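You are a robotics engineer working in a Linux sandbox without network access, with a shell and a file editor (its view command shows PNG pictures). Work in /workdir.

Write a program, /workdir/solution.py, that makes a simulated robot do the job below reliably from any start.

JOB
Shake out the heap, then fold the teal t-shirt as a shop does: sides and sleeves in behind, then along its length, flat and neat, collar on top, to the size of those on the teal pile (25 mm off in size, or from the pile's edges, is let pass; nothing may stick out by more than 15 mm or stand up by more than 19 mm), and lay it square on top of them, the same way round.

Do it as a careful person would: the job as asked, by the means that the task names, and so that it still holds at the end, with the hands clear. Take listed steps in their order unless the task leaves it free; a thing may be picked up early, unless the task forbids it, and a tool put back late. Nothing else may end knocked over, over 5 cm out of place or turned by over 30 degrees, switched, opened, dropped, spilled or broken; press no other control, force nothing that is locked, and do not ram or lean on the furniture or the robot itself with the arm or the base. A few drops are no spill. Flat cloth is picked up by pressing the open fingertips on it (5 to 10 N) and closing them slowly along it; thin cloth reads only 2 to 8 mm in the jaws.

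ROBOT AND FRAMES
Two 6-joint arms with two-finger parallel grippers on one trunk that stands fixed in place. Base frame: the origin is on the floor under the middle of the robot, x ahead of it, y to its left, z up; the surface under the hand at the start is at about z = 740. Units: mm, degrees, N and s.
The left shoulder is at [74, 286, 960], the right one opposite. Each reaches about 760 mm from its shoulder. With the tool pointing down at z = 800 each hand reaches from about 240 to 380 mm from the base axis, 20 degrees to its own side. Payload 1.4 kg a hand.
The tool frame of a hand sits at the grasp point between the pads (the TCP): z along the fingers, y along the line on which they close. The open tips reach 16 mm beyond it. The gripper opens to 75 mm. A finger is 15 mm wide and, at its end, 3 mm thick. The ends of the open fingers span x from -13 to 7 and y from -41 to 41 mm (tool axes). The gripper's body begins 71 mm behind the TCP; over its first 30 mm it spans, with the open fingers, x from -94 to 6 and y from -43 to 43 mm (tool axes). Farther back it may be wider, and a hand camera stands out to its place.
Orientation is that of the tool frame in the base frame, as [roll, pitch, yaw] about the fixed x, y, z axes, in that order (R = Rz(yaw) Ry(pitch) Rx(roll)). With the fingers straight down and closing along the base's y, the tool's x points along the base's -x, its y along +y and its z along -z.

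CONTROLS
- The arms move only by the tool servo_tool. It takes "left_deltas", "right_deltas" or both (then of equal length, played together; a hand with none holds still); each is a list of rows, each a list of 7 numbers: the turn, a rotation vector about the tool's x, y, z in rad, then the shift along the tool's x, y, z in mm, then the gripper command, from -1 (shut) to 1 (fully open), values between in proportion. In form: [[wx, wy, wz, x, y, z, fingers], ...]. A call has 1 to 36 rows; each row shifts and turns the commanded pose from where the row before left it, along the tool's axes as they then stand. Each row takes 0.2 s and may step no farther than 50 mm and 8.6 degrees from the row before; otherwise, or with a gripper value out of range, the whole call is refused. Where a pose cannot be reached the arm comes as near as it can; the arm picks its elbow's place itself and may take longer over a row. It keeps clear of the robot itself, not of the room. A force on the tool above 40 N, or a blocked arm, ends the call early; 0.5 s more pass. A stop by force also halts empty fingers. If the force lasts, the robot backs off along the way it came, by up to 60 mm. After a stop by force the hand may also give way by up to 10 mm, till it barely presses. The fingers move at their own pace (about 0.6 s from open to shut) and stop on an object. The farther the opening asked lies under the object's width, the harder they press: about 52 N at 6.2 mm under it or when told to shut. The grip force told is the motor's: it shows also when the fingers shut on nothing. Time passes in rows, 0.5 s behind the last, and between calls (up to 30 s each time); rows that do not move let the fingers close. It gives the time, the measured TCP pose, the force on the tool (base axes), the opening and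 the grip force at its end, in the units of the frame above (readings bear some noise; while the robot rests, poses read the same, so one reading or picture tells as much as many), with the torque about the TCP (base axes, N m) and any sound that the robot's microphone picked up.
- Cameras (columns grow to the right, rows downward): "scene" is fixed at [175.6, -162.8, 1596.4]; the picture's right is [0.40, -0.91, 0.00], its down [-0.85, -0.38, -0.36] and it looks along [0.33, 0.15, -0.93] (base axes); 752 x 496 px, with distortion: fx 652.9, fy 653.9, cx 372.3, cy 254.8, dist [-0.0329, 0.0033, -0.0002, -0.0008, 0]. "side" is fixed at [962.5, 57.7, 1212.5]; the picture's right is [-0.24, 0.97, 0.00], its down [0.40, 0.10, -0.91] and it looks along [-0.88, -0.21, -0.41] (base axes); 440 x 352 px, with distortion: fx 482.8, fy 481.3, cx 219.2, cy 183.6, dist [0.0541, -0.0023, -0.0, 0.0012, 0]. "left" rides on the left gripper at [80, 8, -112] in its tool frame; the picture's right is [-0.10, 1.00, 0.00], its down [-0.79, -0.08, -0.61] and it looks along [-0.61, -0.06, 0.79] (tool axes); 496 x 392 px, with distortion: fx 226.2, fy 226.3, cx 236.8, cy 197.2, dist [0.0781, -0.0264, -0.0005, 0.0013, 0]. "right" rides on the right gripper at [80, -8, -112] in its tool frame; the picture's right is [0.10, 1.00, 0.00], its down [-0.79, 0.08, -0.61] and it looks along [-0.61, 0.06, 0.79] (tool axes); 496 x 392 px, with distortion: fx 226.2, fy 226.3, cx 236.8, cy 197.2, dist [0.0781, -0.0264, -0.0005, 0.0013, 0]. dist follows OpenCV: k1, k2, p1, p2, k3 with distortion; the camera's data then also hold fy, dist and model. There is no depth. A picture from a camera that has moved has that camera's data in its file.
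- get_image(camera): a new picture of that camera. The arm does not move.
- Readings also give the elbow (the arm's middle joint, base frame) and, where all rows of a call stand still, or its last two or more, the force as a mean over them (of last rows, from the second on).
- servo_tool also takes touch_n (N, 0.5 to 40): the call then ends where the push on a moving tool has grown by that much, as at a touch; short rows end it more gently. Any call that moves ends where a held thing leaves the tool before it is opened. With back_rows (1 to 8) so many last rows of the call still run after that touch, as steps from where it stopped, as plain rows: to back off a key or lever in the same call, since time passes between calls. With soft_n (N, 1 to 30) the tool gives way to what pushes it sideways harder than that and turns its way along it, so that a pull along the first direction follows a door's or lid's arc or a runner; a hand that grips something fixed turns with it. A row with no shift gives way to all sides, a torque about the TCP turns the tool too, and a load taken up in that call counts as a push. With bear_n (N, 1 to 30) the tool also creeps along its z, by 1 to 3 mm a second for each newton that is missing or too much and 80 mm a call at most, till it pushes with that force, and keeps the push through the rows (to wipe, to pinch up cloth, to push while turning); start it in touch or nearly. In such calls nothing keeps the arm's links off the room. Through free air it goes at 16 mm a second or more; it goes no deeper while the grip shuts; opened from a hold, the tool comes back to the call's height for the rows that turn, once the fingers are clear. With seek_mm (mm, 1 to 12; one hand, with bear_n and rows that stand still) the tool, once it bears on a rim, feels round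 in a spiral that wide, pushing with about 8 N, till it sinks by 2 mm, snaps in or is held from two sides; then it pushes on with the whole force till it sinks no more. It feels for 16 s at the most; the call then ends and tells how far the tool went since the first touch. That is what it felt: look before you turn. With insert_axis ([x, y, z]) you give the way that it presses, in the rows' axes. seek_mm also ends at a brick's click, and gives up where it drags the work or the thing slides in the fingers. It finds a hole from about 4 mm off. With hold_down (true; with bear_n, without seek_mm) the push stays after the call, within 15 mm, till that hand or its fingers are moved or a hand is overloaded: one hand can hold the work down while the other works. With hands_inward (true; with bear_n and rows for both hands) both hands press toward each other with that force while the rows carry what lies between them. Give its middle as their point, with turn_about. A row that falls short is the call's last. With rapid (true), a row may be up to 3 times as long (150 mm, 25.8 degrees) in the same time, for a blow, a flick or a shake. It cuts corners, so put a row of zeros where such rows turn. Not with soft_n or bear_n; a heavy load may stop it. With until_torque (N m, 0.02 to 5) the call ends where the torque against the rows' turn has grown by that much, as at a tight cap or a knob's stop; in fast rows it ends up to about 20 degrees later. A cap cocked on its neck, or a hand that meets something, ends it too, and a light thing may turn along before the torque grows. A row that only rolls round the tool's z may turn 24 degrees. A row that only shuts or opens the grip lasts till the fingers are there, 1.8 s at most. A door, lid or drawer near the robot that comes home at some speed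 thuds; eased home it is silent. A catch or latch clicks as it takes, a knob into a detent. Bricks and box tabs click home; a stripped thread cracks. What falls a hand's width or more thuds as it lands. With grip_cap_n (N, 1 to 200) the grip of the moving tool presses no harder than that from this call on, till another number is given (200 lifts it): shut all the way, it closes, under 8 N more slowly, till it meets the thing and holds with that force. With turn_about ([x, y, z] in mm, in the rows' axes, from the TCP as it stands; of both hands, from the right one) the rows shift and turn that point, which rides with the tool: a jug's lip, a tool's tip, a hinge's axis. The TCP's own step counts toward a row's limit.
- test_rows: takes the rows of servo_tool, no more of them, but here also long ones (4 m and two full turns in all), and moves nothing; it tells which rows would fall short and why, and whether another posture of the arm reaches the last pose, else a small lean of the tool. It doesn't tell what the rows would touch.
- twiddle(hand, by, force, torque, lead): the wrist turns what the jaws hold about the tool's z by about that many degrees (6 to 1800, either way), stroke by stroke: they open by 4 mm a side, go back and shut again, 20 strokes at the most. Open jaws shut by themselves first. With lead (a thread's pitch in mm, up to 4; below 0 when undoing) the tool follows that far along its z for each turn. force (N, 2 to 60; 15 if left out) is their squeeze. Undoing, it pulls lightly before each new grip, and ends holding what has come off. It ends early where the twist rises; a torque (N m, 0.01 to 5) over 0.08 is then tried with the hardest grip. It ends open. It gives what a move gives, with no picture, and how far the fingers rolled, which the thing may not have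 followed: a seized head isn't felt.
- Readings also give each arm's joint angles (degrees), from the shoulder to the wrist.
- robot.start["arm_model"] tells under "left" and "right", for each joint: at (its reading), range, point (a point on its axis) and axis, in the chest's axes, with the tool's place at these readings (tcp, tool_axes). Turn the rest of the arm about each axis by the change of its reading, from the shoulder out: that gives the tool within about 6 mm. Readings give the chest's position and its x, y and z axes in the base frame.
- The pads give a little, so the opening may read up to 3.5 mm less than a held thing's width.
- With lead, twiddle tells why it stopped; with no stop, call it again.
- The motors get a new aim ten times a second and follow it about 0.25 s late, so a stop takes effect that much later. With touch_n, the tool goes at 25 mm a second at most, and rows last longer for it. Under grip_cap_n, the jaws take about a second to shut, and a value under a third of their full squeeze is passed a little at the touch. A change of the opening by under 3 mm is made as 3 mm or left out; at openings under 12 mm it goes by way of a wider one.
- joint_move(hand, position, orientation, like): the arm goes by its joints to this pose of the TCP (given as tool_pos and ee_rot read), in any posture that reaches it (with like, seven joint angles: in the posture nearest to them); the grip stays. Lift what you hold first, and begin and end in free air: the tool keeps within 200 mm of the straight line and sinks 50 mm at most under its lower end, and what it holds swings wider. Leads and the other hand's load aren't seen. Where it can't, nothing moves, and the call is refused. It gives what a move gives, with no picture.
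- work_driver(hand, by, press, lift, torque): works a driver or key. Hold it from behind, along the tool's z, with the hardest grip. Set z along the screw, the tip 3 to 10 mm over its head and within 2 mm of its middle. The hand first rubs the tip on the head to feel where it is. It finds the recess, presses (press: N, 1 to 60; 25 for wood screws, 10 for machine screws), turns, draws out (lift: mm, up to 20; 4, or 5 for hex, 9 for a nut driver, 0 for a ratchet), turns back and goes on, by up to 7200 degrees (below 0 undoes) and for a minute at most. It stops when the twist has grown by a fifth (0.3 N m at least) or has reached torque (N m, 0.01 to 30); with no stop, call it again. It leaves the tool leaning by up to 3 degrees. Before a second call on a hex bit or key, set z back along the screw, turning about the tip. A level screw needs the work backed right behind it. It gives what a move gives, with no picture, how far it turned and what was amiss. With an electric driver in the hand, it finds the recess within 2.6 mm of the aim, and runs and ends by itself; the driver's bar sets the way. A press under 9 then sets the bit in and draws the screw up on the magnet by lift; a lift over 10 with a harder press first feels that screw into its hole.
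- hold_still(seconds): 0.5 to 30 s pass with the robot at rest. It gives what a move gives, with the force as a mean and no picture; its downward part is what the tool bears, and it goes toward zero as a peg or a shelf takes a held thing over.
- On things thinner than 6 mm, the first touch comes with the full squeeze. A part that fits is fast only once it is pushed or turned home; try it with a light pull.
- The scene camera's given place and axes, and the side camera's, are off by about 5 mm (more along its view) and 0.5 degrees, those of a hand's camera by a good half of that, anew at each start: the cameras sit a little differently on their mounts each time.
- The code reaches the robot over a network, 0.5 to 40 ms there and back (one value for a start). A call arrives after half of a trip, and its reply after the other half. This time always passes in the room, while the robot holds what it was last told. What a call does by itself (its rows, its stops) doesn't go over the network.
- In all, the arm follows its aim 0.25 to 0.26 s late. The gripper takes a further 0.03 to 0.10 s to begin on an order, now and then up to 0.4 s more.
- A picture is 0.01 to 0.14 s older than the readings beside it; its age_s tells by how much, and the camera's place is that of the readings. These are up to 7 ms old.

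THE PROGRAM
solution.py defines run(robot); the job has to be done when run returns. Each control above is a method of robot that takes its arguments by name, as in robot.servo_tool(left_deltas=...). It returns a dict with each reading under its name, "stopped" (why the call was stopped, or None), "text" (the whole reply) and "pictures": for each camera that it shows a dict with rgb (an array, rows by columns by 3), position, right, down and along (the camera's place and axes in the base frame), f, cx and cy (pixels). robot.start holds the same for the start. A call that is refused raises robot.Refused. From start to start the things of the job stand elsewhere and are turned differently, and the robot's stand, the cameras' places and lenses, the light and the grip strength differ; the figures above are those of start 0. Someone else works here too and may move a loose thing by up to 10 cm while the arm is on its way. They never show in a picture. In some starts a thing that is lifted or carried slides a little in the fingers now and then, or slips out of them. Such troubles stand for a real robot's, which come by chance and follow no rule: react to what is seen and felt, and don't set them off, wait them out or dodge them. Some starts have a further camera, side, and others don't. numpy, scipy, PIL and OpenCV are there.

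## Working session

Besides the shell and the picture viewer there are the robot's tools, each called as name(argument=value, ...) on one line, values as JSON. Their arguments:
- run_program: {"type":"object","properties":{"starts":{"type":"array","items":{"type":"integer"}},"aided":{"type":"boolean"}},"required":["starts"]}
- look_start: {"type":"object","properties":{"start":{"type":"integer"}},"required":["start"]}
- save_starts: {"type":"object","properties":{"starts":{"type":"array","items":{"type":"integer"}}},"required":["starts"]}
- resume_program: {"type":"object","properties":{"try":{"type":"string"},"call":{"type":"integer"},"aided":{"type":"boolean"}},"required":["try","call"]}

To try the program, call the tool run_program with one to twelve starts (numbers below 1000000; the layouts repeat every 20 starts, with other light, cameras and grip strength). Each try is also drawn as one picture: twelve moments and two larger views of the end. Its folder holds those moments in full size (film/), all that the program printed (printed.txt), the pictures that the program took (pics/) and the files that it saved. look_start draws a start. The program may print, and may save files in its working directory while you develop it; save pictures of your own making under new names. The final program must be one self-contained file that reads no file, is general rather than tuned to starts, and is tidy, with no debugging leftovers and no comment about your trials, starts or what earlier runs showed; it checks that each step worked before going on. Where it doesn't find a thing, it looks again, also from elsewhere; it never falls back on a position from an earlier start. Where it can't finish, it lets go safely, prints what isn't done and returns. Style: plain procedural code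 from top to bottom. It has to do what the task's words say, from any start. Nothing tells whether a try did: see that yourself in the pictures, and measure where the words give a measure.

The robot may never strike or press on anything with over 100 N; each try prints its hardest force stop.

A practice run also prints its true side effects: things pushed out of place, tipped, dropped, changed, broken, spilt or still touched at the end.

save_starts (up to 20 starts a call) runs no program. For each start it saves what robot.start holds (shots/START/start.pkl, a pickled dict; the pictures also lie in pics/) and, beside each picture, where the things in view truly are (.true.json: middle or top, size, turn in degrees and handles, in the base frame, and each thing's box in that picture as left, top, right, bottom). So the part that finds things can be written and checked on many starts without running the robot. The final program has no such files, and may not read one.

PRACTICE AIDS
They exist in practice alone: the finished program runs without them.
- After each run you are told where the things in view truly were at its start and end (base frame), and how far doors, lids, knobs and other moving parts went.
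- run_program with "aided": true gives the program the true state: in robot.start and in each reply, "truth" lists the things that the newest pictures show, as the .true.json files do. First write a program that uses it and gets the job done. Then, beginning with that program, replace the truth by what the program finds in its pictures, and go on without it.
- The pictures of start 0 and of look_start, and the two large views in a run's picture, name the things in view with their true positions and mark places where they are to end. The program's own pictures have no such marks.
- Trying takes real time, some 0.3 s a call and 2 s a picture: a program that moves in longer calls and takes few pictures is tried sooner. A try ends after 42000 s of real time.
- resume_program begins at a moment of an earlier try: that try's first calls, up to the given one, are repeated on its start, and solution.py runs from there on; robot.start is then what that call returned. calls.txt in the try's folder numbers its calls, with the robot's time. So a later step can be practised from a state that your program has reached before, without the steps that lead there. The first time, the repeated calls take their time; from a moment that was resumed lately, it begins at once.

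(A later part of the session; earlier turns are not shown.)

View /workdir/w/o.png

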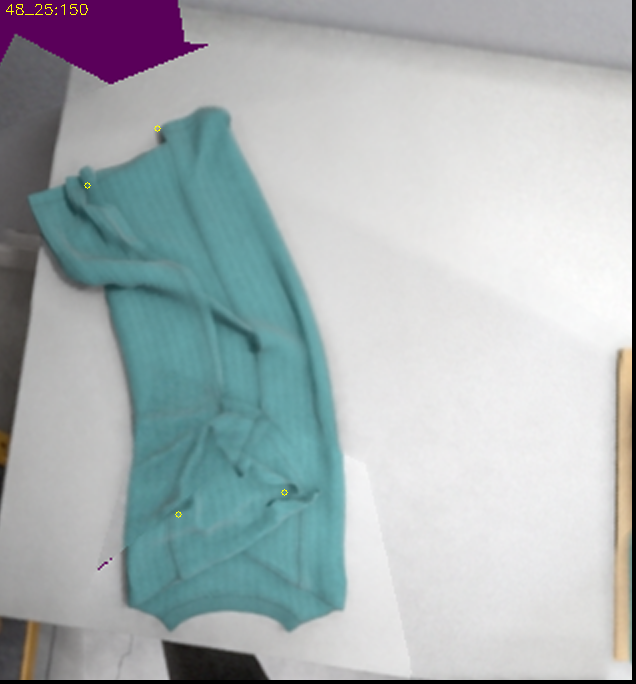

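```bash
cd /workdir; ls; ls w w/parts; wc -l w/parts/*.py; cat w/parts/a_motion.py
```

```text
pics
runs
shots
solution.py
start0
w
w:
__pycache__
body.pkl
cal0.png
cal1.py
cal13.png
cal19.png
cal3.png
cal4.png
cal7.png
cal9.pkl
cal_20.pkl
cal_21.pkl
cal_22.pkl
cal_24.pkl
cal_25.pkl
cal_27.pkl
cal_29.pkl
cal_32.pkl
cal_33.pkl
cal_34.pkl
cal_38.pkl
cal_39.pkl
dev.py
devlog.py
devrun.py
drv_full.py
drv_last.py
drv_probe.py
e1.py
ed.py
fake.py
hc.py
hm.py
jo10.pkl
jo9.pkl
kin.py
lg.py
lk.py
m_scene0.png
m_scene1.png
m_side.png
mk.py
mont.py
ms.sh
o.png
o1
o2
o2.png
o3.png
parts
parts_A
parts_B
parts_C
parts_T
probe.py
sight.pkl
sl.sh
sn.py
surv.py
surv2.py
t.png
t1.py
t2.py
t3.py
t4.py
t5.py
t6.py
t7.py
t8.py
t_bed.py
t_body.py
t_cal.py
t_fake.py
t_jo.py
t_jo2.py
t_jo3.py
t_jo4.py
t_jo5.py
t_jo6.py
t_jo7.py
t_jo8.py
t_m.py
t_ov.py
u.py
v.png
v1.png
v1.py
v2.png
v2.py
v3.py
v4.py
v5.py
v6.py
vl.py

w/parts:
__pycache__
a_motion.py
b_see.py
c_hands.py
d_shirt.py
  175 w/parts/a_motion.py
  299 w/parts/b_see.py
  200 w/parts/c_hands.py
  401 w/parts/d_shirt.py
 1075 total
import re

import cv2
import numpy as np
from scipy import ndimage
from scipy.optimize import least_squares
from scipy.spatial.transform import Rotation

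TABLE_Z = 740.0
HANDS = ("left", "right")
SIDE = {"left": 1.0, "right": -1.0}
UP = np.array([0.0, 0.0, 1.0])

# Joint ranges that are used (turntable, shoulder, elbow, wrist pitch, wrist yaw, roll).
JOINT_LOW = np.array([-100, -80, 27, -84, -80, -115.0])
JOINT_HIGH = np.array([100, 112, 160, 85, 80, 115.0])
REST = {"left": (-8, -10, 85, 75, 0, 0), "right": (0, -10, 85, 75, 0, 0)}

robot = None
aim = {}        # hand -> [position, rotation, grip], as last commanded
readings = {}   # the newest readings
holding = set()   # the hands that hold cloth
# How things truly stand against their readings. For a hand: the six joints' offsets (degrees) and the
# arm's shift (mm); then, for every camera, its turn (degrees) and shift (mm) on its mount.
errors = {"left": np.zeros(15), "right": np.zeros(15), "scene": np.zeros(6)}


class Trouble(Exception):
    """A step did not work; the hands let go and the job is looked at anew."""


# ---------------------------------------------------------------- arm geometry

def unit(degrees):
    return np.array([np.cos(np.radians(degrees)), np.sin(np.radians(degrees))])


def bearing(v):
    return np.degrees(np.arctan2(v[1], v[0]))


def wrap(degrees):
    return (degrees + 180) % 360 - 180


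def at_height(xy, z):
    return np.array([xy[0], xy[1], z], float)


def shoulder(hand):
    return np.array([60.0, 300.0 * SIDE[hand], 960.0])


def reach(hand, spot):
    return np.linalg.norm(spot - shoulder(hand)[:2], axis=-1)


def tool_axes(heading, tilt):
    """Fingers down, swung up by tilt towards heading; the jaws close level and across it."""
    h, t = np.broadcast_arrays(np.radians(heading), np.radians(tilt))
    z = np.stack([np.sin(t) * np.cos(h), np.sin(t) * np.sin(h), -np.cos(t)], -1)
    y = np.stack([-np.sin(h), np.cos(h), np.zeros(h.shape)], -1)
    return np.stack([np.cross(y, z), y, z], -1)


def joints_for(hand, position, axes):
    """Joint angles for one pose, or for a stack of poses."""
    x, z = axes[..., 0], axes[..., 2]
    wrist = position - 166.2 * z - 44.4 * x - shoulder(hand)
    turn = np.arctan2(wrist[..., 1], wrist[..., 0])
    out = np.stack([np.cos(turn), np.sin(turn), np.zeros(turn.shape)], -1)
    yaw = np.arcsin(np.clip((z * np.cross(UP, out)).sum(-1), -1, 1))
    pitch = (np.arctan2((z * out).sum(-1), z[..., 2]) + np.pi / 2) % (2 * np.pi) - np.pi / 2
    r = np.hypot(wrist[..., 0], wrist[..., 1]) - 20 - 74 * np.sin(pitch)
    h = wrist[..., 2] - 74 * np.cos(pitch)
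    bend = np.arccos(np.clip((r * r + h * h - 264 ** 2 - 252.3 ** 2) / (2 * 264 * 252.3), -1, 1))
    lift = np.arctan2(r, h) - np.arctan2(252.3 * np.sin(bend), 264 + 252.3 * np.cos(bend))
    elbow = bend + np.radians(13.76)
    x0 = np.cos(pitch)[..., None] * out - np.sin(pitch)[..., None] * UP
    roll = np.arctan2((x * np.cross(z, x0)).sum(-1), (x * x0).sum(-1))
    return np.degrees(np.stack([turn, lift, elbow, pitch - lift - elbow, yaw, roll], -1))


def pose_for(hand, joints):
    """The pose for one set of joint angles, or for a stack of them."""
    turn, lift, elbow, wrist_pitch, yaw, roll = np.split(np.radians(joints), 6, -1)
    out = np.cos(turn) * (1, 0, 0) + np.sin(turn) * (0, 1, 0)
    pitch = lift + elbow + wrist_pitch
    upper, fore, last, x0 = (np.sin(a) * out + np.cos(a) * UP
                             for a in (lift, lift + elbow - np.radians(13.76), pitch, pitch + np.pi / 2))
    wrist = shoulder(hand) + 20 * out + 264 * upper + 252.3 * fore + 74 * last
    z = np.cos(yaw) * last + np.sin(yaw) * np.cross(UP, out)
    x = np.cos(roll) * x0 + np.sin(roll) * np.cross(z, x0)
    return wrist + 166.2 * z + 44.4 * x, np.stack([x, np.cross(z, x), z], -1)


def arm_shift(hand, error):
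    """The arms are set up so that the joints' offsets do not move a hand that points down straight ahead."""
    ahead = np.array([0, 20, 108, 52, 0, 0.0])
    return error[6:9] + pose_for(hand, ahead)[0] - pose_for(hand, ahead + error[:6])[0]


def true_pose(hand, joints, error=None):
    error = errors[hand] if error is None else error
    position, axes = pose_for(hand, joints + error[:6])
    return position + arm_shift(hand, error), axes


def true_joints(hand, position, axes):
    """The joint readings at which the tool truly has this pose."""
    return joints_for(hand, position - arm_shift(hand, errors[hand]), axes) - errors[hand][:6]


def in_range(joints):
    return ((joints >= JOINT_LOW) & (joints <= JOINT_HIGH)).all(-1)


# ---------------------------------------------------------------- moving

def measured(hand):
    return np.array(readings[hand + "_tool_pos"], float)


def adopt_measured(hand):
    aim[hand][0] = measured(hand)
    aim[hand][1] = Rotation.from_euler("xyz", readings[hand + "_ee_rot"], degrees=True).as_matrix()


def play(poses, grip=None):
    """Runs the hands through their poses, one a row, and checks that they got there."""
    done = 0
    while done < len(next(iter(poses.values()))):
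        deltas = {}
        for hand, path in poses.items():
            rows = []
            for position, axes in path[done:done + 36]:
                last_position, last_axes, last_grip = aim[hand]
                aim[hand] = [position, axes, last_grip if grip is None or hand in holding else grip]
                rows.append([*Rotation.from_matrix(last_axes.T @ axes).as_rotvec(),
                             *(last_axes.T @ (position - last_position)), aim[hand][2]])
            deltas[hand + "_deltas"] = np.array(rows, float).tolist()
        steps = np.vstack(list(deltas.values()))
        rapid = bool(np.linalg.norm(steps[:, 3:6], axis=1).max() > 49
                     or np.linalg.norm(steps[:, :3], axis=1).max() > np.radians(8.4))
        reply = robot.servo_tool(rapid=rapid, **deltas)
        readings.update(reply)
        short = re.search(r"out of reach\D*(\d+)", reply["text"])   # such a row is the call's last
        done += int(short[1]) if short else len(rows)
        missed = max(np.linalg.norm(measured(hand) - path[done - 1][0]) for hand, path in poses.items())
        if reply["stopped"] or short or missed > 70:
            for hand in poses:
                adopt_measured(hand)
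            if reply["stopped"] or missed > 40:
                raise Trouble(reply["stopped"] or "an arm fell short of its aim")
        for hand in holding:
            if readings[hand + "_grip_width"] < 0.5:
                raise Trouble(f"the {hand} hand has lost the cloth")


def sweep(routes, pace=100, grip=None, rest=0):
    """Moves the hands together through lists of joint angles, at most pace mm a row."""
    current = {hand: joints_for(hand, *aim[hand][:2]) for hand in routes}
    poses = {hand: [] for hand in routes}
    for leg in zip(*routes.values()):
        goal = dict(zip(routes, np.array(leg, float)))
        count = 1
        for hand in routes:
            samples = [pose_for(hand, q) for q in np.linspace(current[hand], goal[hand], 7)]
            for (p0, r0), (p1, r1) in zip(samples, samples[1:]):
                turn = np.degrees(Rotation.from_matrix(r0.T @ r1).magnitude())
                count = max(count, int(np.ceil(6 * max(np.linalg.norm(p1 - p0) / pace, turn / 20))))
        for hand in routes:
            poses[hand] += [pose_for(hand, q) for q in np.linspace(current[hand], goal[hand], count + 1)[1:]]
        current = goal
    play({hand: path + path[-1:] * rest for hand, path in poses.items()}, grip)
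```

```bash
cd /workdir; cat w/parts/b_see.py
```

```text
from a_motion import *
# ---------------------------------------------------------------- outlines on the table

TABLE_SIZE = (800.0, 1400.0)
BOARD_SIZE = (392.0, 322.0)
PILE_SIZE = (372.0, 286.0)
PILE_Z = TABLE_Z + 47
# Landmarks: their size, the layer of a picture that shows their edge, its height and its least step.
TABLE = {"table": (TABLE_SIZE, "light", TABLE_Z, 0.12)}
BOARD = {"board": (BOARD_SIZE, "wood", TABLE_Z + 5, 0.35)}

# The map of the table top: cell size, and the place of every cell.
CELL = 2.5
MAP_ORIGIN = np.array([50.0, -1000.0])
MAP_XY = MAP_ORIGIN + CELL * np.moveaxis(np.mgrid[:440, :640], 0, -1)


def rectangle(length, width):
    return np.array([(-1, -1), (1, -1), (1, 1), (-1, 1), (-1, -1)]) * (length / 2, width / 2)


def turned(points, degrees):
    c, s = unit(degrees)
    return np.asarray(points, float) @ np.array([[c, s], [-s, c]])


def placed(points, pose):
    """From a thing's own frame to the base frame; pose is x, y and turn."""
    return turned(points, pose[2]) + pose[:2]


def local(points, pose):
    return turned(np.asarray(points, float) - pose[:2], -pose[2])


def inside(points, pose, size, margin=0):
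    return (np.abs(local(points, pose)) < np.array(size) / 2 - margin).all(-1)


def beads(corners, spacing):
    """Points along a counter-clockwise line of corners, and their outward normals."""
    points, normals = [], []
    for a, b in zip(corners[:-1], corners[1:]):
        length = np.linalg.norm(b - a)
        count = max(1, round(length / spacing))
        points += [a + (b - a) * (k + 0.5) / count for k in range(count)]
        normals += [turned((b - a) / length, -90)] * count
    return np.array(points), np.array(normals)


def on_map(field, points):
    cells = (np.asarray(points, float) - MAP_ORIGIN) / CELL
    return ndimage.map_coordinates(np.asarray(field, np.float32), np.moveaxis(cells, -1, 0).reshape(2, -1),
                                   order=1).reshape(cells.shape[:-1])


def slopes_of(field, band):
    """The field's gradient on a map of half the size, smoothed over band mm; nan counts as no slope."""
    slopes = np.gradient(cv2.GaussianBlur(np.asarray(field, np.float32), (5, 5), 1)[::2, ::2])
    return np.array([cv2.GaussianBlur(np.nan_to_num(slope), (0, 0), band / CELL / 2) for slope in slopes])


def best_poses(slopes, points, normals, turns):
    """For each turn, the place where a field falls off most across the outline; best first."""
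    shape = (384, 480)
    spectra = np.fft.rfft2(slopes, shape)
    found = []
    for turn in turns:
        cells = np.round(turned(points, turn) / (2 * CELL)).astype(int) % shape
        kernel = np.zeros((2, *shape), np.float32)
        np.add.at(kernel, (slice(None), *cells.T), -turned(normals, turn).T)
        score = np.fft.irfft2((spectra * np.fft.rfft2(kernel).conj()).sum(0), shape)
        score = score[:slopes.shape[1], :slopes.shape[2]]
        cell = np.unravel_index(score.argmax(), score.shape)
        found.append((score[cell], np.array([*(MAP_ORIGIN + 2 * CELL * np.array(cell)), turn])))
    return [pose for _, pose in sorted(found, key=lambda item: -item[0])]


def edge_offsets(value_at, points, normals, reach, least):
    """How far along each normal the value falls most steeply; nan where it does not."""
    steps = np.arange(-reach - 4, reach + 4.01, 1.0)
    values = value_at(points[:, None] + normals[:, None] * steps[:, None])
    falls = ndimage.gaussian_filter1d(values[:, :-8] - values[:, 8:], 1.5, axis=1)
    best = np.nan_to_num(falls).argmax(1)
    sure = (falls[np.arange(len(best)), best] > least) & (best > 0) & (best < falls.shape[1] - 1)
    return np.where(sure, steps[best + 4], np.nan)


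def settle(field, points, normals, pose, reaches=(25, 12, 8)):
    """Draws an outline onto the field's edge; gives the pose and what is left at each point."""
    def offsets(reach):
        return edge_offsets(lambda p: on_map(field, p), placed(points, pose), turned(normals, pose[2]), reach, 0.3)

    pose = np.array(pose, float)
    for reach in reaches:
        off = offsets(reach)
        sure = np.isfinite(off)
        if sure.sum() < 5:
            break
        across = turned(normals[sure], pose[2])
        goal = placed(points[sure], pose) + across * off[sure, None]
        pose = pose + least_squares(
            lambda step: np.r_[((placed(points[sure], pose + step) - goal) * across).sum(1), 0.05 * step],
            np.zeros(3), loss="cauchy", f_scale=reach / 3).x
    return pose, offsets(30)


# ---------------------------------------------------------------- seeing

# Two postures of both arms; their four pictures cover the part of the table that is in reach.
VIEWS = ({"left": (2, 25, 79, 71, -43, -100), "right": (52, -2, 91, 74, -28, -106)},
         {"left": (-55, 3, 69, 79, 37, 110), "right": (-16, 24, 60, 82, -24, -110)})
# Lower views, like the stances of the work, that serve to calibrate the arms: left x, y, heading, tilt.
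NEAR_VIEWS = ((300, 300, 0, 0), (600, 300, 0, 30), (300, 200, 60, 0), (350, 330, -70, 0))
# What the shut gripper hides of its own camera's picture, in focal lengths from the centre.
GRIPPER_SHADOW = np.array([(-0.08, -0.22), (0.08, -0.22), (0.38, 0.22), (0.44, 0.41), (0.86, 0.45),
                           (0.86, 1.5), (-0.86, 1.5), (-0.86, 0.45), (-0.44, 0.41), (-0.38, 0.22)])
BEAM = (160.0, 440.0, 900.0)   # how far the robot's own beam reaches ahead, sideways and up

# How large each part of a camera's error is likely to be.
HAND_SPREAD = np.array([0.5, 0.5, 0.5, 3.5, 1.5, 3.5, 2.5, 2.5, 2.5, 0.3, 0.3, 0.3, 2, 2, 2.5])
SPREAD = {"left": HAND_SPREAD, "right": HAND_SPREAD, "scene": np.array([0.35, 0.35, 0.35, 3.5, 3.5, 3.5])}

world = {}   # the poses of the table, the board and the pile, as last seen


def prepare(picture, camera, joints=None):
    """Adds to a picture its brightness, tealness and woodness, and how far each pixel is from its rims."""
    rgb = picture["rgb"].astype(np.float32)
    clear = np.ones(rgb.shape[:2], np.uint8)
    if camera in HANDS:
        shadow = GRIPPER_SHADOW * picture["f"] + (picture["cx"], picture["cy"])
        cv2.fillPoly(clear, [shadow.round().astype(np.int32)], 0)
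    bright, spread = rgb.mean(2), np.ptp(rgb, axis=2)
    plain = (clear > 0) & (spread < 0.35 * bright)
    white = np.median(rgb[plain & (bright >= np.percentile(bright[plain], 60))], axis=0)
    red, green, blue = np.moveaxis(cv2.GaussianBlur(rgb / white, (0, 0), 0.6), -1, 0)
    light = np.log((red + green + blue) / 3 + 0.05)
    teal = np.clip((np.minimum(green, 1.15 * blue) - red) / (green + red + 0.08) / 0.27, 0, 1)
    return {**picture, "camera": camera, "joints": joints,
            "colour": np.dstack([red, green, blue]),
            "light": light, "teal": teal,
            "cloth": np.where((teal < 0.4) & (light < -1.1), np.float32("nan"), teal),
            "wood": np.clip((red - blue) / (red + blue + 0.15) / 0.27, 0, 1),
            "clear": cv2.distanceTransform(np.pad(clear, 1), cv2.DIST_L2, 3)[1:-1, 1:-1]}


def eye(picture, error=None):
    """True place and axes of the camera that took a picture."""
    camera = picture["camera"]
    error = errors[camera] if error is None else error
    place, axes = np.array(picture["position"]), np.array([picture["right"], picture["down"], picture["along"]]).T
    if camera in HANDS:
        read_tool, read_axes = pose_for(camera, picture["joints"])
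        true_tool, true_axes = true_pose(camera, picture["joints"], error)
        turn = true_axes @ read_axes.T
        place, axes = true_tool + turn @ (place - read_tool), turn @ axes
    return place + axes @ error[-3:], axes @ cv2.Rodrigues(np.radians(error[-6:-3]))[0]


def in_picture(picture, layer, points, z, error=None):
    """A layer of the picture at points of a level plane; nan where these are not in view."""
    place, axes = eye(picture, error)
    rays = (points - place[:2]) @ axes[:2] + (z - place[2]) * axes[2]
    x, y = np.moveaxis(np.clip(rays[..., :2] / np.maximum(rays[..., 2:], 1), -1.4, 1.4), -1, 0)
    k1, k2, p1, p2, k3 = picture["dist"]
    r2 = x * x + y * y
    scale = 1 + k1 * r2 + k2 * r2 ** 2 + k3 * r2 ** 3
    u = (picture["f"] * (x * scale + 2 * p1 * x * y + p2 * (r2 + 2 * x * x)) + picture["cx"]).astype(np.float32)
    v = (picture["fy"] * (y * scale + p1 * (r2 + 2 * y * y) + 2 * p2 * x * y) + picture["cy"]).astype(np.float32)
    passing = place[:2] + (points - place[:2]) * (place[2] - BEAM[2]) / (place[2] - z)
    hidden = (passing[..., 0] < BEAM[0]) & (np.abs(passing[..., 1]) < BEAM[1])
    values = cv2.remap(picture[layer], u, v, cv2.INTER_LINEAR)
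    values[hidden | (r2 > 1.95) | (cv2.remap(picture["clear"], u, v, cv2.INTER_LINEAR) < 2)] = np.nan
    return values


def chart(pictures, layer, z, past_pile=False):
    """Maps a layer at height z, each cell mostly from the picture that sees it best; nan where none does."""
    total, weights = 0, 0
    for picture in pictures:
        place, _ = eye(picture)
        slant = np.linalg.norm(MAP_XY - place[:2], axis=-1) / (place[2] - z)
        margin = np.nan_to_num(in_picture(picture, "clear", MAP_XY, z))
        values = in_picture(picture, layer, MAP_XY, z)
        weight = np.minimum(margin / 15, 1) ** 2 / (0.4 + slant ** 2) ** 4
        if past_pile:
            for height in (z, PILE_Z):
                passing = place[:2] + (MAP_XY - place[:2]) * (place[2] - height) / (place[2] - z)
                weight *= ~inside(passing, world["board"], BOARD_SIZE, -5)
        weight = (weight[..., None] if values.ndim == 3 else weight) * np.isfinite(values)
        total, weights = total + weight * np.nan_to_num(values), weights + weight
    return (total / np.where(weights > 1e-8, weights, np.nan)).astype(np.float32)


def sightings(picture, landmarks, reach):
    """Rays to where a picture shows the landmarks' edges, with the points of the edges that they belong to."""
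    place, axes = eye(picture)
    for name, (size, layer, z, least) in landmarks.items():
        points, normals = beads(rectangle(*size), 12)
        where, across = placed(points, world[name]), turned(normals, world[name][2])
        off = edge_offsets(lambda p: in_picture(picture, layer, p, z), where, across, reach, least)
        rays = np.c_[where + across * off[:, None], np.full(len(off), z)] - place
        pixel = np.maximum((rays ** 2).sum(1) / (place[2] - z) / 230, 1.2)
        shaded = (normals[:, 0] > 0.5) & (name == "table")   # the wall's shadow blurs the far edge
        sure = pixel < 9
        yield name, z, rays[sure] @ axes, points[sure], normals[sure], (pixel + 12 * shaded)[sure]


def align(pictures, landmarks, reaches, cameras=()):
    """Adjusts the landmarks' poses, and these cameras' errors, till all pictures agree on the landmarks' edges."""
    unknowns = {**{camera: errors[camera] for camera in cameras}, **{name: world[name] for name in landmarks}}
    state = np.concatenate(list(unknowns.values()))
    cuts = np.cumsum([len(value) for value in unknowns.values()])[:-1]
    prior = np.diag(np.concatenate([SPREAD[camera] ** -2 for camera in cameras] + [np.zeros(3 * len(landmarks))]))

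    def misfit(values):
        trial, terms = dict(zip(unknowns, np.split(values, cuts))), []
        for picture, edges in zip(pictures, seen):
            place, axes = eye(picture, trial.get(picture["camera"]))
            for name, z, rays, points, normals, pixel in edges:
                rays = rays @ axes.T
                hits = place[:2] + rays[:, :2] * (z - place[2]) / rays[:, 2:]
                terms.append(((local(hits, trial[name]) - points) * normals).sum(1) / pixel)
        return np.concatenate(terms)

    for reach in reaches:
        seen = [list(sightings(picture, landmarks, reach)) for picture in pictures]
        off = misfit(state)
        slopes = np.array([misfit(state + nudge) - off for nudge in 0.01 * np.eye(len(state))]).T / 0.01
        step = np.zeros(len(state))
        for tolerance in np.geomspace(reach / 3, max(0.5, reach / 12), 12):
            weighted = slopes.T * 0.3 / tolerance ** 2 / (1 + ((off + slopes @ step) / tolerance) ** 2)
            step = -np.linalg.solve(weighted @ slopes + prior + 1e-3 * np.eye(len(state)),
                                    weighted @ off + prior @ state)
        state = state + step
        for name, value in zip(unknowns, np.split(state, cuts)):
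            (errors if name in errors else world)[name] = value


def best_wrist(pictures, landmarks):
    """Tries all likely offsets of a wrist and gives those that show the landmarks' edges best."""
    trials = np.mgrid[-9:9.1:1, -4:4.1:1, -10:10.1:1.25].reshape(3, -1).T @ np.eye(3, len(HAND_SPREAD), 3)
    oddness = ((trials / HAND_SPREAD) ** 2).sum(1)
    trials, score = trials[oddness < 10], -oddness[oddness < 10] / 4
    for name, (size, layer, z, least) in landmarks.items():
        points, normals = beads(rectangle(*size), 25)
        where, across = placed(points, world[name]), turned(normals, world[name][2])
        line = where[:, None] + across[:, None] * np.array([-35, -12, 12])[:, None]
        for index, trial in enumerate(trials):
            for picture in pictures:
                deep, inside, outside = in_picture(picture, layer, line, z, trial).T
                score[index] += np.nansum(np.clip((inside - outside) / least, 0, 2) * (deep > outside))
    return trials[score.argmax()]


def calibrate(high, low):
    """Finds the table, the board, and how the arms and cameras truly stand against their readings."""
    slopes = sum(slopes_of(in_picture(picture, "light", MAP_XY, TABLE_Z), 20) for picture in high)
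    world["table"] = best_poses(slopes, *beads(rectangle(*TABLE_SIZE), 20), range(-30, 31, 2))[0]
    align(high, TABLE, (80, 60, 40, 20), errors)
    slopes = sum(slopes_of(in_picture(picture, "teal", MAP_XY, PILE_Z), 15) for picture in high)
    world["board"] = best_poses(slopes, *beads(rectangle(*PILE_SIZE), 10), range(-44, 45, 2))[0]
    align(high, TABLE | BOARD, (35, 20), errors)
    for hand in HANDS:
        errors[hand] = best_wrist([picture for picture in high if picture["camera"] == hand], TABLE | BOARD)
    align(high + low, TABLE | BOARD, (30, 25, 20, 12, 8, 6, 6), errors)


def find_board(pictures):
    wood = np.where(inside(MAP_XY, world["table"], TABLE_SIZE, -40), chart(pictures, "wood", TABLE_Z + 5), np.nan)
    world["board"] = best_poses(slopes_of(wood, 5), *beads(rectangle(*BOARD_SIZE), 10), range(-44, 45, 2))[0]
    align(pictures, BOARD, (15, 8, 6))


def take_picture(camera):
    joints = joints_for(camera, *aim[camera][:2]) if camera in HANDS else None
    return prepare(robot.get_image(camera=camera)["pictures"][camera], camera, joints)


def look(hands=HANDS):
    """Pictures of the table from above, by the cameras of these empty hands."""
    pictures = []
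    for view in VIEWS:
        sweep({hand: [view[hand]] for hand in hands}, grip=-1, rest=1)
        pictures += [take_picture(hand) for hand in hands]
    sweep({hand: [REST[hand]] for hand in hands})
    return pictures


def find_bearings():
    """Looks from above and from nearby, and calibrates by what is seen."""
    high, low = [take_picture("scene")] + look(), []
    for x, y, heading, tilt in NEAR_VIEWS:
        sweep({hand: [joints_for(hand, np.array([x, y * SIDE[hand], 940.0]), tool_axes(heading * SIDE[hand], tilt))]
               for hand in HANDS}, rest=1)
        low += [take_picture(hand) for hand in HANDS]
    sweep({hand: [REST[hand]] for hand in HANDS})
    calibrate(high, low)
```

```bash
cd /workdir; cat w/parts/c_hands.py
```

```text
from b_see import *
# ---------------------------------------------------------------- working with the fingertips

FINGER = 14.0   # from the grasp point to where cloth is held, along the fingers
SLANT = 0.55   # how far off square the board can be pushed
# The hand's camera and body: where they are on the tool, how far the robot's beam keeps them off, and their girth.
BULKY_PARTS = (((80, 0, -112), (201, 490, 892), 30), ((-44, 0, -100), (252, 540, 1060), 55))
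SWIVELS, TILTS = np.meshgrid(np.arange(-90, 91, 5.0), np.arange(-30, 124, 3.0), indexing="ij")


def tip_of(hand, read=False):
    """Where the fingertips are told to be, or where they are read to be, corrected."""
    axes = Rotation.from_euler("xyz", readings[hand + "_ee_rot"], degrees=True).as_matrix()
    position, axes = true_pose(hand, joints_for(hand, *((measured(hand), axes) if read else aim[hand][:2])))
    return position + FINGER * axes[:, 2]


def stance(hand):
    """Heading and tilt of the tool, as it is told to be."""
    axes = true_pose(hand, joints_for(hand, *aim[hand][:2]))[1]
    heading = wrap(bearing(axes[:, 1]) - 90)
    return heading, np.degrees(np.arctan2(axes[:2, 2] @ unit(heading), -axes[2, 2]))


def options(hand, tip, heading, firmness=1.0, floor=TABLE_Z, lean=0, finger=FINGER):
    """Joint angles and awkwardness of every stance that puts the fingertips here; inf where none does."""
    axes = tool_axes(heading + SWIVELS, TILTS)
    joints = true_joints(hand, tip - finger * axes[..., 2], axes)
    room = np.minimum(joints - JOINT_LOW, JOINT_HIGH - joints)
    clear = max(tip[2], floor + 6) + axes[..., 2, :] @ (100, 0, -112 - finger) > floor + 22
    tool, axes = pose_for(hand, joints)
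    clear &= reach(hand, (tool - axes @ (44.4, 0, 166.2))[..., :2]) > 80   # the wrist keeps off the turntable's axis
    for part, keep_out, girth in BULKY_PARTS:
        place = tool + axes @ part
        clear &= (np.abs(place) > keep_out).any(-1)
        clear &= local(place[..., :2], world["table"])[..., 1] < TABLE_SIZE[1] / 2 + 60 - girth
    cost = firmness * (SWIVELS / 20) ** 2 + ((TILTS - lean) / (12 if lean else 50)) ** 2
    cost += (np.maximum(0, 10 - room) ** 2).sum(-1) / 60
    return joints, np.where(clear & (room.min(-1) > 0), cost, np.inf)


def awkwardness(hand, tip, heading=0.0, firmness=1.0, floor=TABLE_Z):
    return options(hand, tip, heading, firmness, floor)[1].min()


def postures(hand, tips, headings, firmness=1.0, floor=TABLE_Z, lean=0, start=None):
    """The smoothest and least awkward joint angles along a path of the fingertips."""
    def change(swivel, tilt):
        return ((SWIVELS - swivel) / 5) ** 2 + ((TILTS - tilt) / 6) ** 2

    totals, choices = [], []
    total = np.zeros(SWIVELS.shape) if start is None else change(start[0] - headings[0], start[1])
    steps = -np.add.outer(np.arange(-3, 4) ** 2, (np.arange(-6, 7) / 2) ** 2)
    for tip, heading in zip(tips, headings):
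        joints, cost = options(hand, tip, heading, firmness, floor, lean)
        total = ndimage.grey_erosion(total, structure=steps, mode="nearest") + cost
        if not np.isfinite(total.min()):
            raise Trouble(f"the {hand} hand cannot reach {np.round(tip)}")
        totals.append(total)
        choices.append(joints)
    path, onward = [], 0
    for total, joints in zip(totals[::-1], choices[::-1]):
        best = np.unravel_index((total + onward).argmin(), total.shape)
        onward = change(SWIVELS[best], TILTS[best])
        path.append(joints[best])
    return path[::-1]


def carry(paths, headings=None, pace=45, firmness=1.0, floor=TABLE_Z, lean=0, grip=None, rest=0):
    """Moves the fingertips together along lines of points, turning evenly to the given headings."""
    corners = {hand: np.array([tip_of(hand), *path], float) for hand, path in paths.items()}
    legs = np.max([np.linalg.norm(np.diff(points, axis=0), axis=1) for points in corners.values()], axis=0)
    turn = max(abs(heading - stance(hand)[0]) for hand, heading in headings.items()) if headings else 0
    counts = np.ceil(np.maximum(legs / pace, turn / 8 * legs / (legs.sum() + 1e-6))).clip(1).astype(int)
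    routes = {}
    for hand, points in corners.items():
        tips = np.vstack([np.linspace(a, b, count + 1)[1:] for a, b, count in zip(points, points[1:], counts)])
        first = stance(hand)
        turning = np.linspace(first[0], headings[hand] if headings else first[0], len(tips) + 1)[1:]
        routes[hand] = postures(hand, tips, turning, firmness, floor, lean, first)
    sweep(routes, 140, grip, rest)


def shift(moves, grip=None, rows=1):
    """Small moves of the hands that leave their turn as it is."""
    play({hand: [(aim[hand][0] + np.array(move) * k / rows, aim[hand][1]) for k in range(1, rows + 1)]
          for hand, move in moves.items()}, grip)


def retire(hands):
    """Takes empty hands up and back to where they rest."""
    routes = {}
    for hand in hands:
        joints = joints_for(hand, *aim[hand][:2])
        raised = joints - (0, 25, 0, 0, 0, 0) if aim[hand][0][2] < 1000 else joints
        routes[hand] = [raised, REST[hand]]
    sweep(routes)


def peek(hand, spot, offsets=(-90, 90)):
    """Pictures of the table before and behind a spot, by the camera of an empty hand."""
    pictures = []
    for offset in offsets:
        joints, cost = options(hand, at_height(np.add(spot, (offset, 0)), TABLE_Z), 0, 3, finger=320)
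        sweep({hand: [joints[np.unravel_index(cost.argmin(), cost.shape)]]}, grip=-1, rest=1)
        pictures.append(take_picture(hand))
    return pictures


def hover(spots, headings, grip, firmness, lean=0):
    """Brings open hands from above to just over their spots."""
    routes = {}
    for hand, spot in spots.items():
        tips = [at_height(spot, TABLE_Z + height) for height in (170, 120, 70, 18)]
        routes[hand] = postures(hand, tips, [headings[hand]] * 4, firmness, lean=lean)
    sweep({hand: route[:3] for hand, route in routes.items()}, grip=grip)
    sweep({hand: route[3:] for hand, route in routes.items()}, pace=30)


def pinch(spots, headings, opening=0.4, firmness=1.0, lean=0):
    """Presses the open fingertips on the cloth and shuts them along it, across the heading."""
    hover(spots, headings, opening, firmness, lean)
    for depth in (14, 24):
        moves = {}
        for hand, spot in spots.items():
            softness = max(0, reach(hand, spot) - 400) / 22
            moves[hand] = at_height(0.7 * (spot - tip_of(hand, read=True)[:2]).clip(-10, 10),
                                    TABLE_Z - depth - softness - tip_of(hand)[2])
        shift(moves, rows=3)
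        shift({hand: (0, 0, 0) for hand in spots}, grip=-1)
        holding.update(hand for hand in spots if readings[hand + "_grip_width"] > 1)
        spots = {hand: spot for hand, spot in spots.items() if hand not in holding}
        if not spots:
            return
        shift({hand: (0, 0, TABLE_Z + 25 - tip_of(hand)[2]) for hand in spots}, grip=opening, rows=3)
    raise Trouble("the fingers did not pick up the cloth")


def let_go(hands, floor=TABLE_Z):
    """Opens the hands and draws them up."""
    holding.difference_update(hands)
    shift({hand: (0, 0, 0) for hand in hands}, grip=0.2)
    carry({hand: [tip_of(hand) + 40 * UP, at_height(tip_of(hand), max(tip_of(hand)[2] + 50, floor + 200))]
           for hand in hands}, firmness=0.3, floor=floor)


def gap():
    return np.linalg.norm(tip_of("left", read=True) - tip_of("right", read=True))


def pull_taut():
    """Moves the hands apart till the cloth between them holds them back; gives its length."""
    across = tip_of("left") - tip_of("right")
    across /= np.linalg.norm(across)
    while gap() < 860:
        strain = np.linalg.norm(tip_of("left") - tip_of("right")) - gap()
        if strain > 30:
            return gap()
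        carry({hand: [tip_of(hand) + (50 - strain) / 2 * SIDE[hand] * across] for hand in HANDS}, firmness=0.3)
    raise Trouble("the hands do not hold the same cloth")


def shake(hands, stroke, times=2):
    carry({hand: [tip_of(hand) + np.array(stroke) * out for out in (1, 1, 0, 0) * times] for hand in hands},
          pace=140, firmness=0.3)


def moved(pose, step):
    """A pose shifted along its own axes."""
    return np.array([*placed(step, pose), pose[2]])


def push_line(board, goal):
    """Where a fingertip starts, meets the board's edge and ends, to push it to the goal and turn it on the way."""
    move = local(goal[:2], board)
    way = np.array([np.clip(move[0] / abs(move[1]), -SLANT, SLANT), np.sign(move[1])])
    distance = min(abs(move[1]), 220)
    lever = np.radians(goal[2] - board[2]) * 110 / np.expm1(distance / 275)
    contact = -way * (BOARD_SIZE[1] / 2 + 3) + (np.clip(lever, -30, 30) * way[1], 0)
    for nearer in range(0, 121, 20):
        line = placed(contact - (nearer, 0) + np.outer([-16, 0, min(distance + 10, 240 - 1.5 * nearer)], way), board)
        if awkwardness("right", at_height(line[0], TABLE_Z), board[2], 10) < 8:
            return line
    raise Trouble("the board's edge is out of reach")


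def move_board(goal, good):
    """Pushes the board towards a goal with the right hand's shut fingers till it is seen in a good place."""
    for _ in range(5):
        board = world["board"]
        if good(board) or abs(local(goal[:2], board)[1]) < 8:
            return
        start, contact, end = push_line(board, goal)
        hover({"right": start}, {"right": board[2]}, -1, 10)
        carry({"right": [at_height(point, TABLE_Z + 1) for point in (start, end)]}, {"right": board[2]}, 15, 10)
        clear = end + start - contact
        carry({"right": [at_height(clear, TABLE_Z + 10), at_height(clear, TABLE_Z + 190)]}, firmness=3)
        retire(["right"])
        find_board(look())
    raise Trouble("the board would not slide to its place")
```

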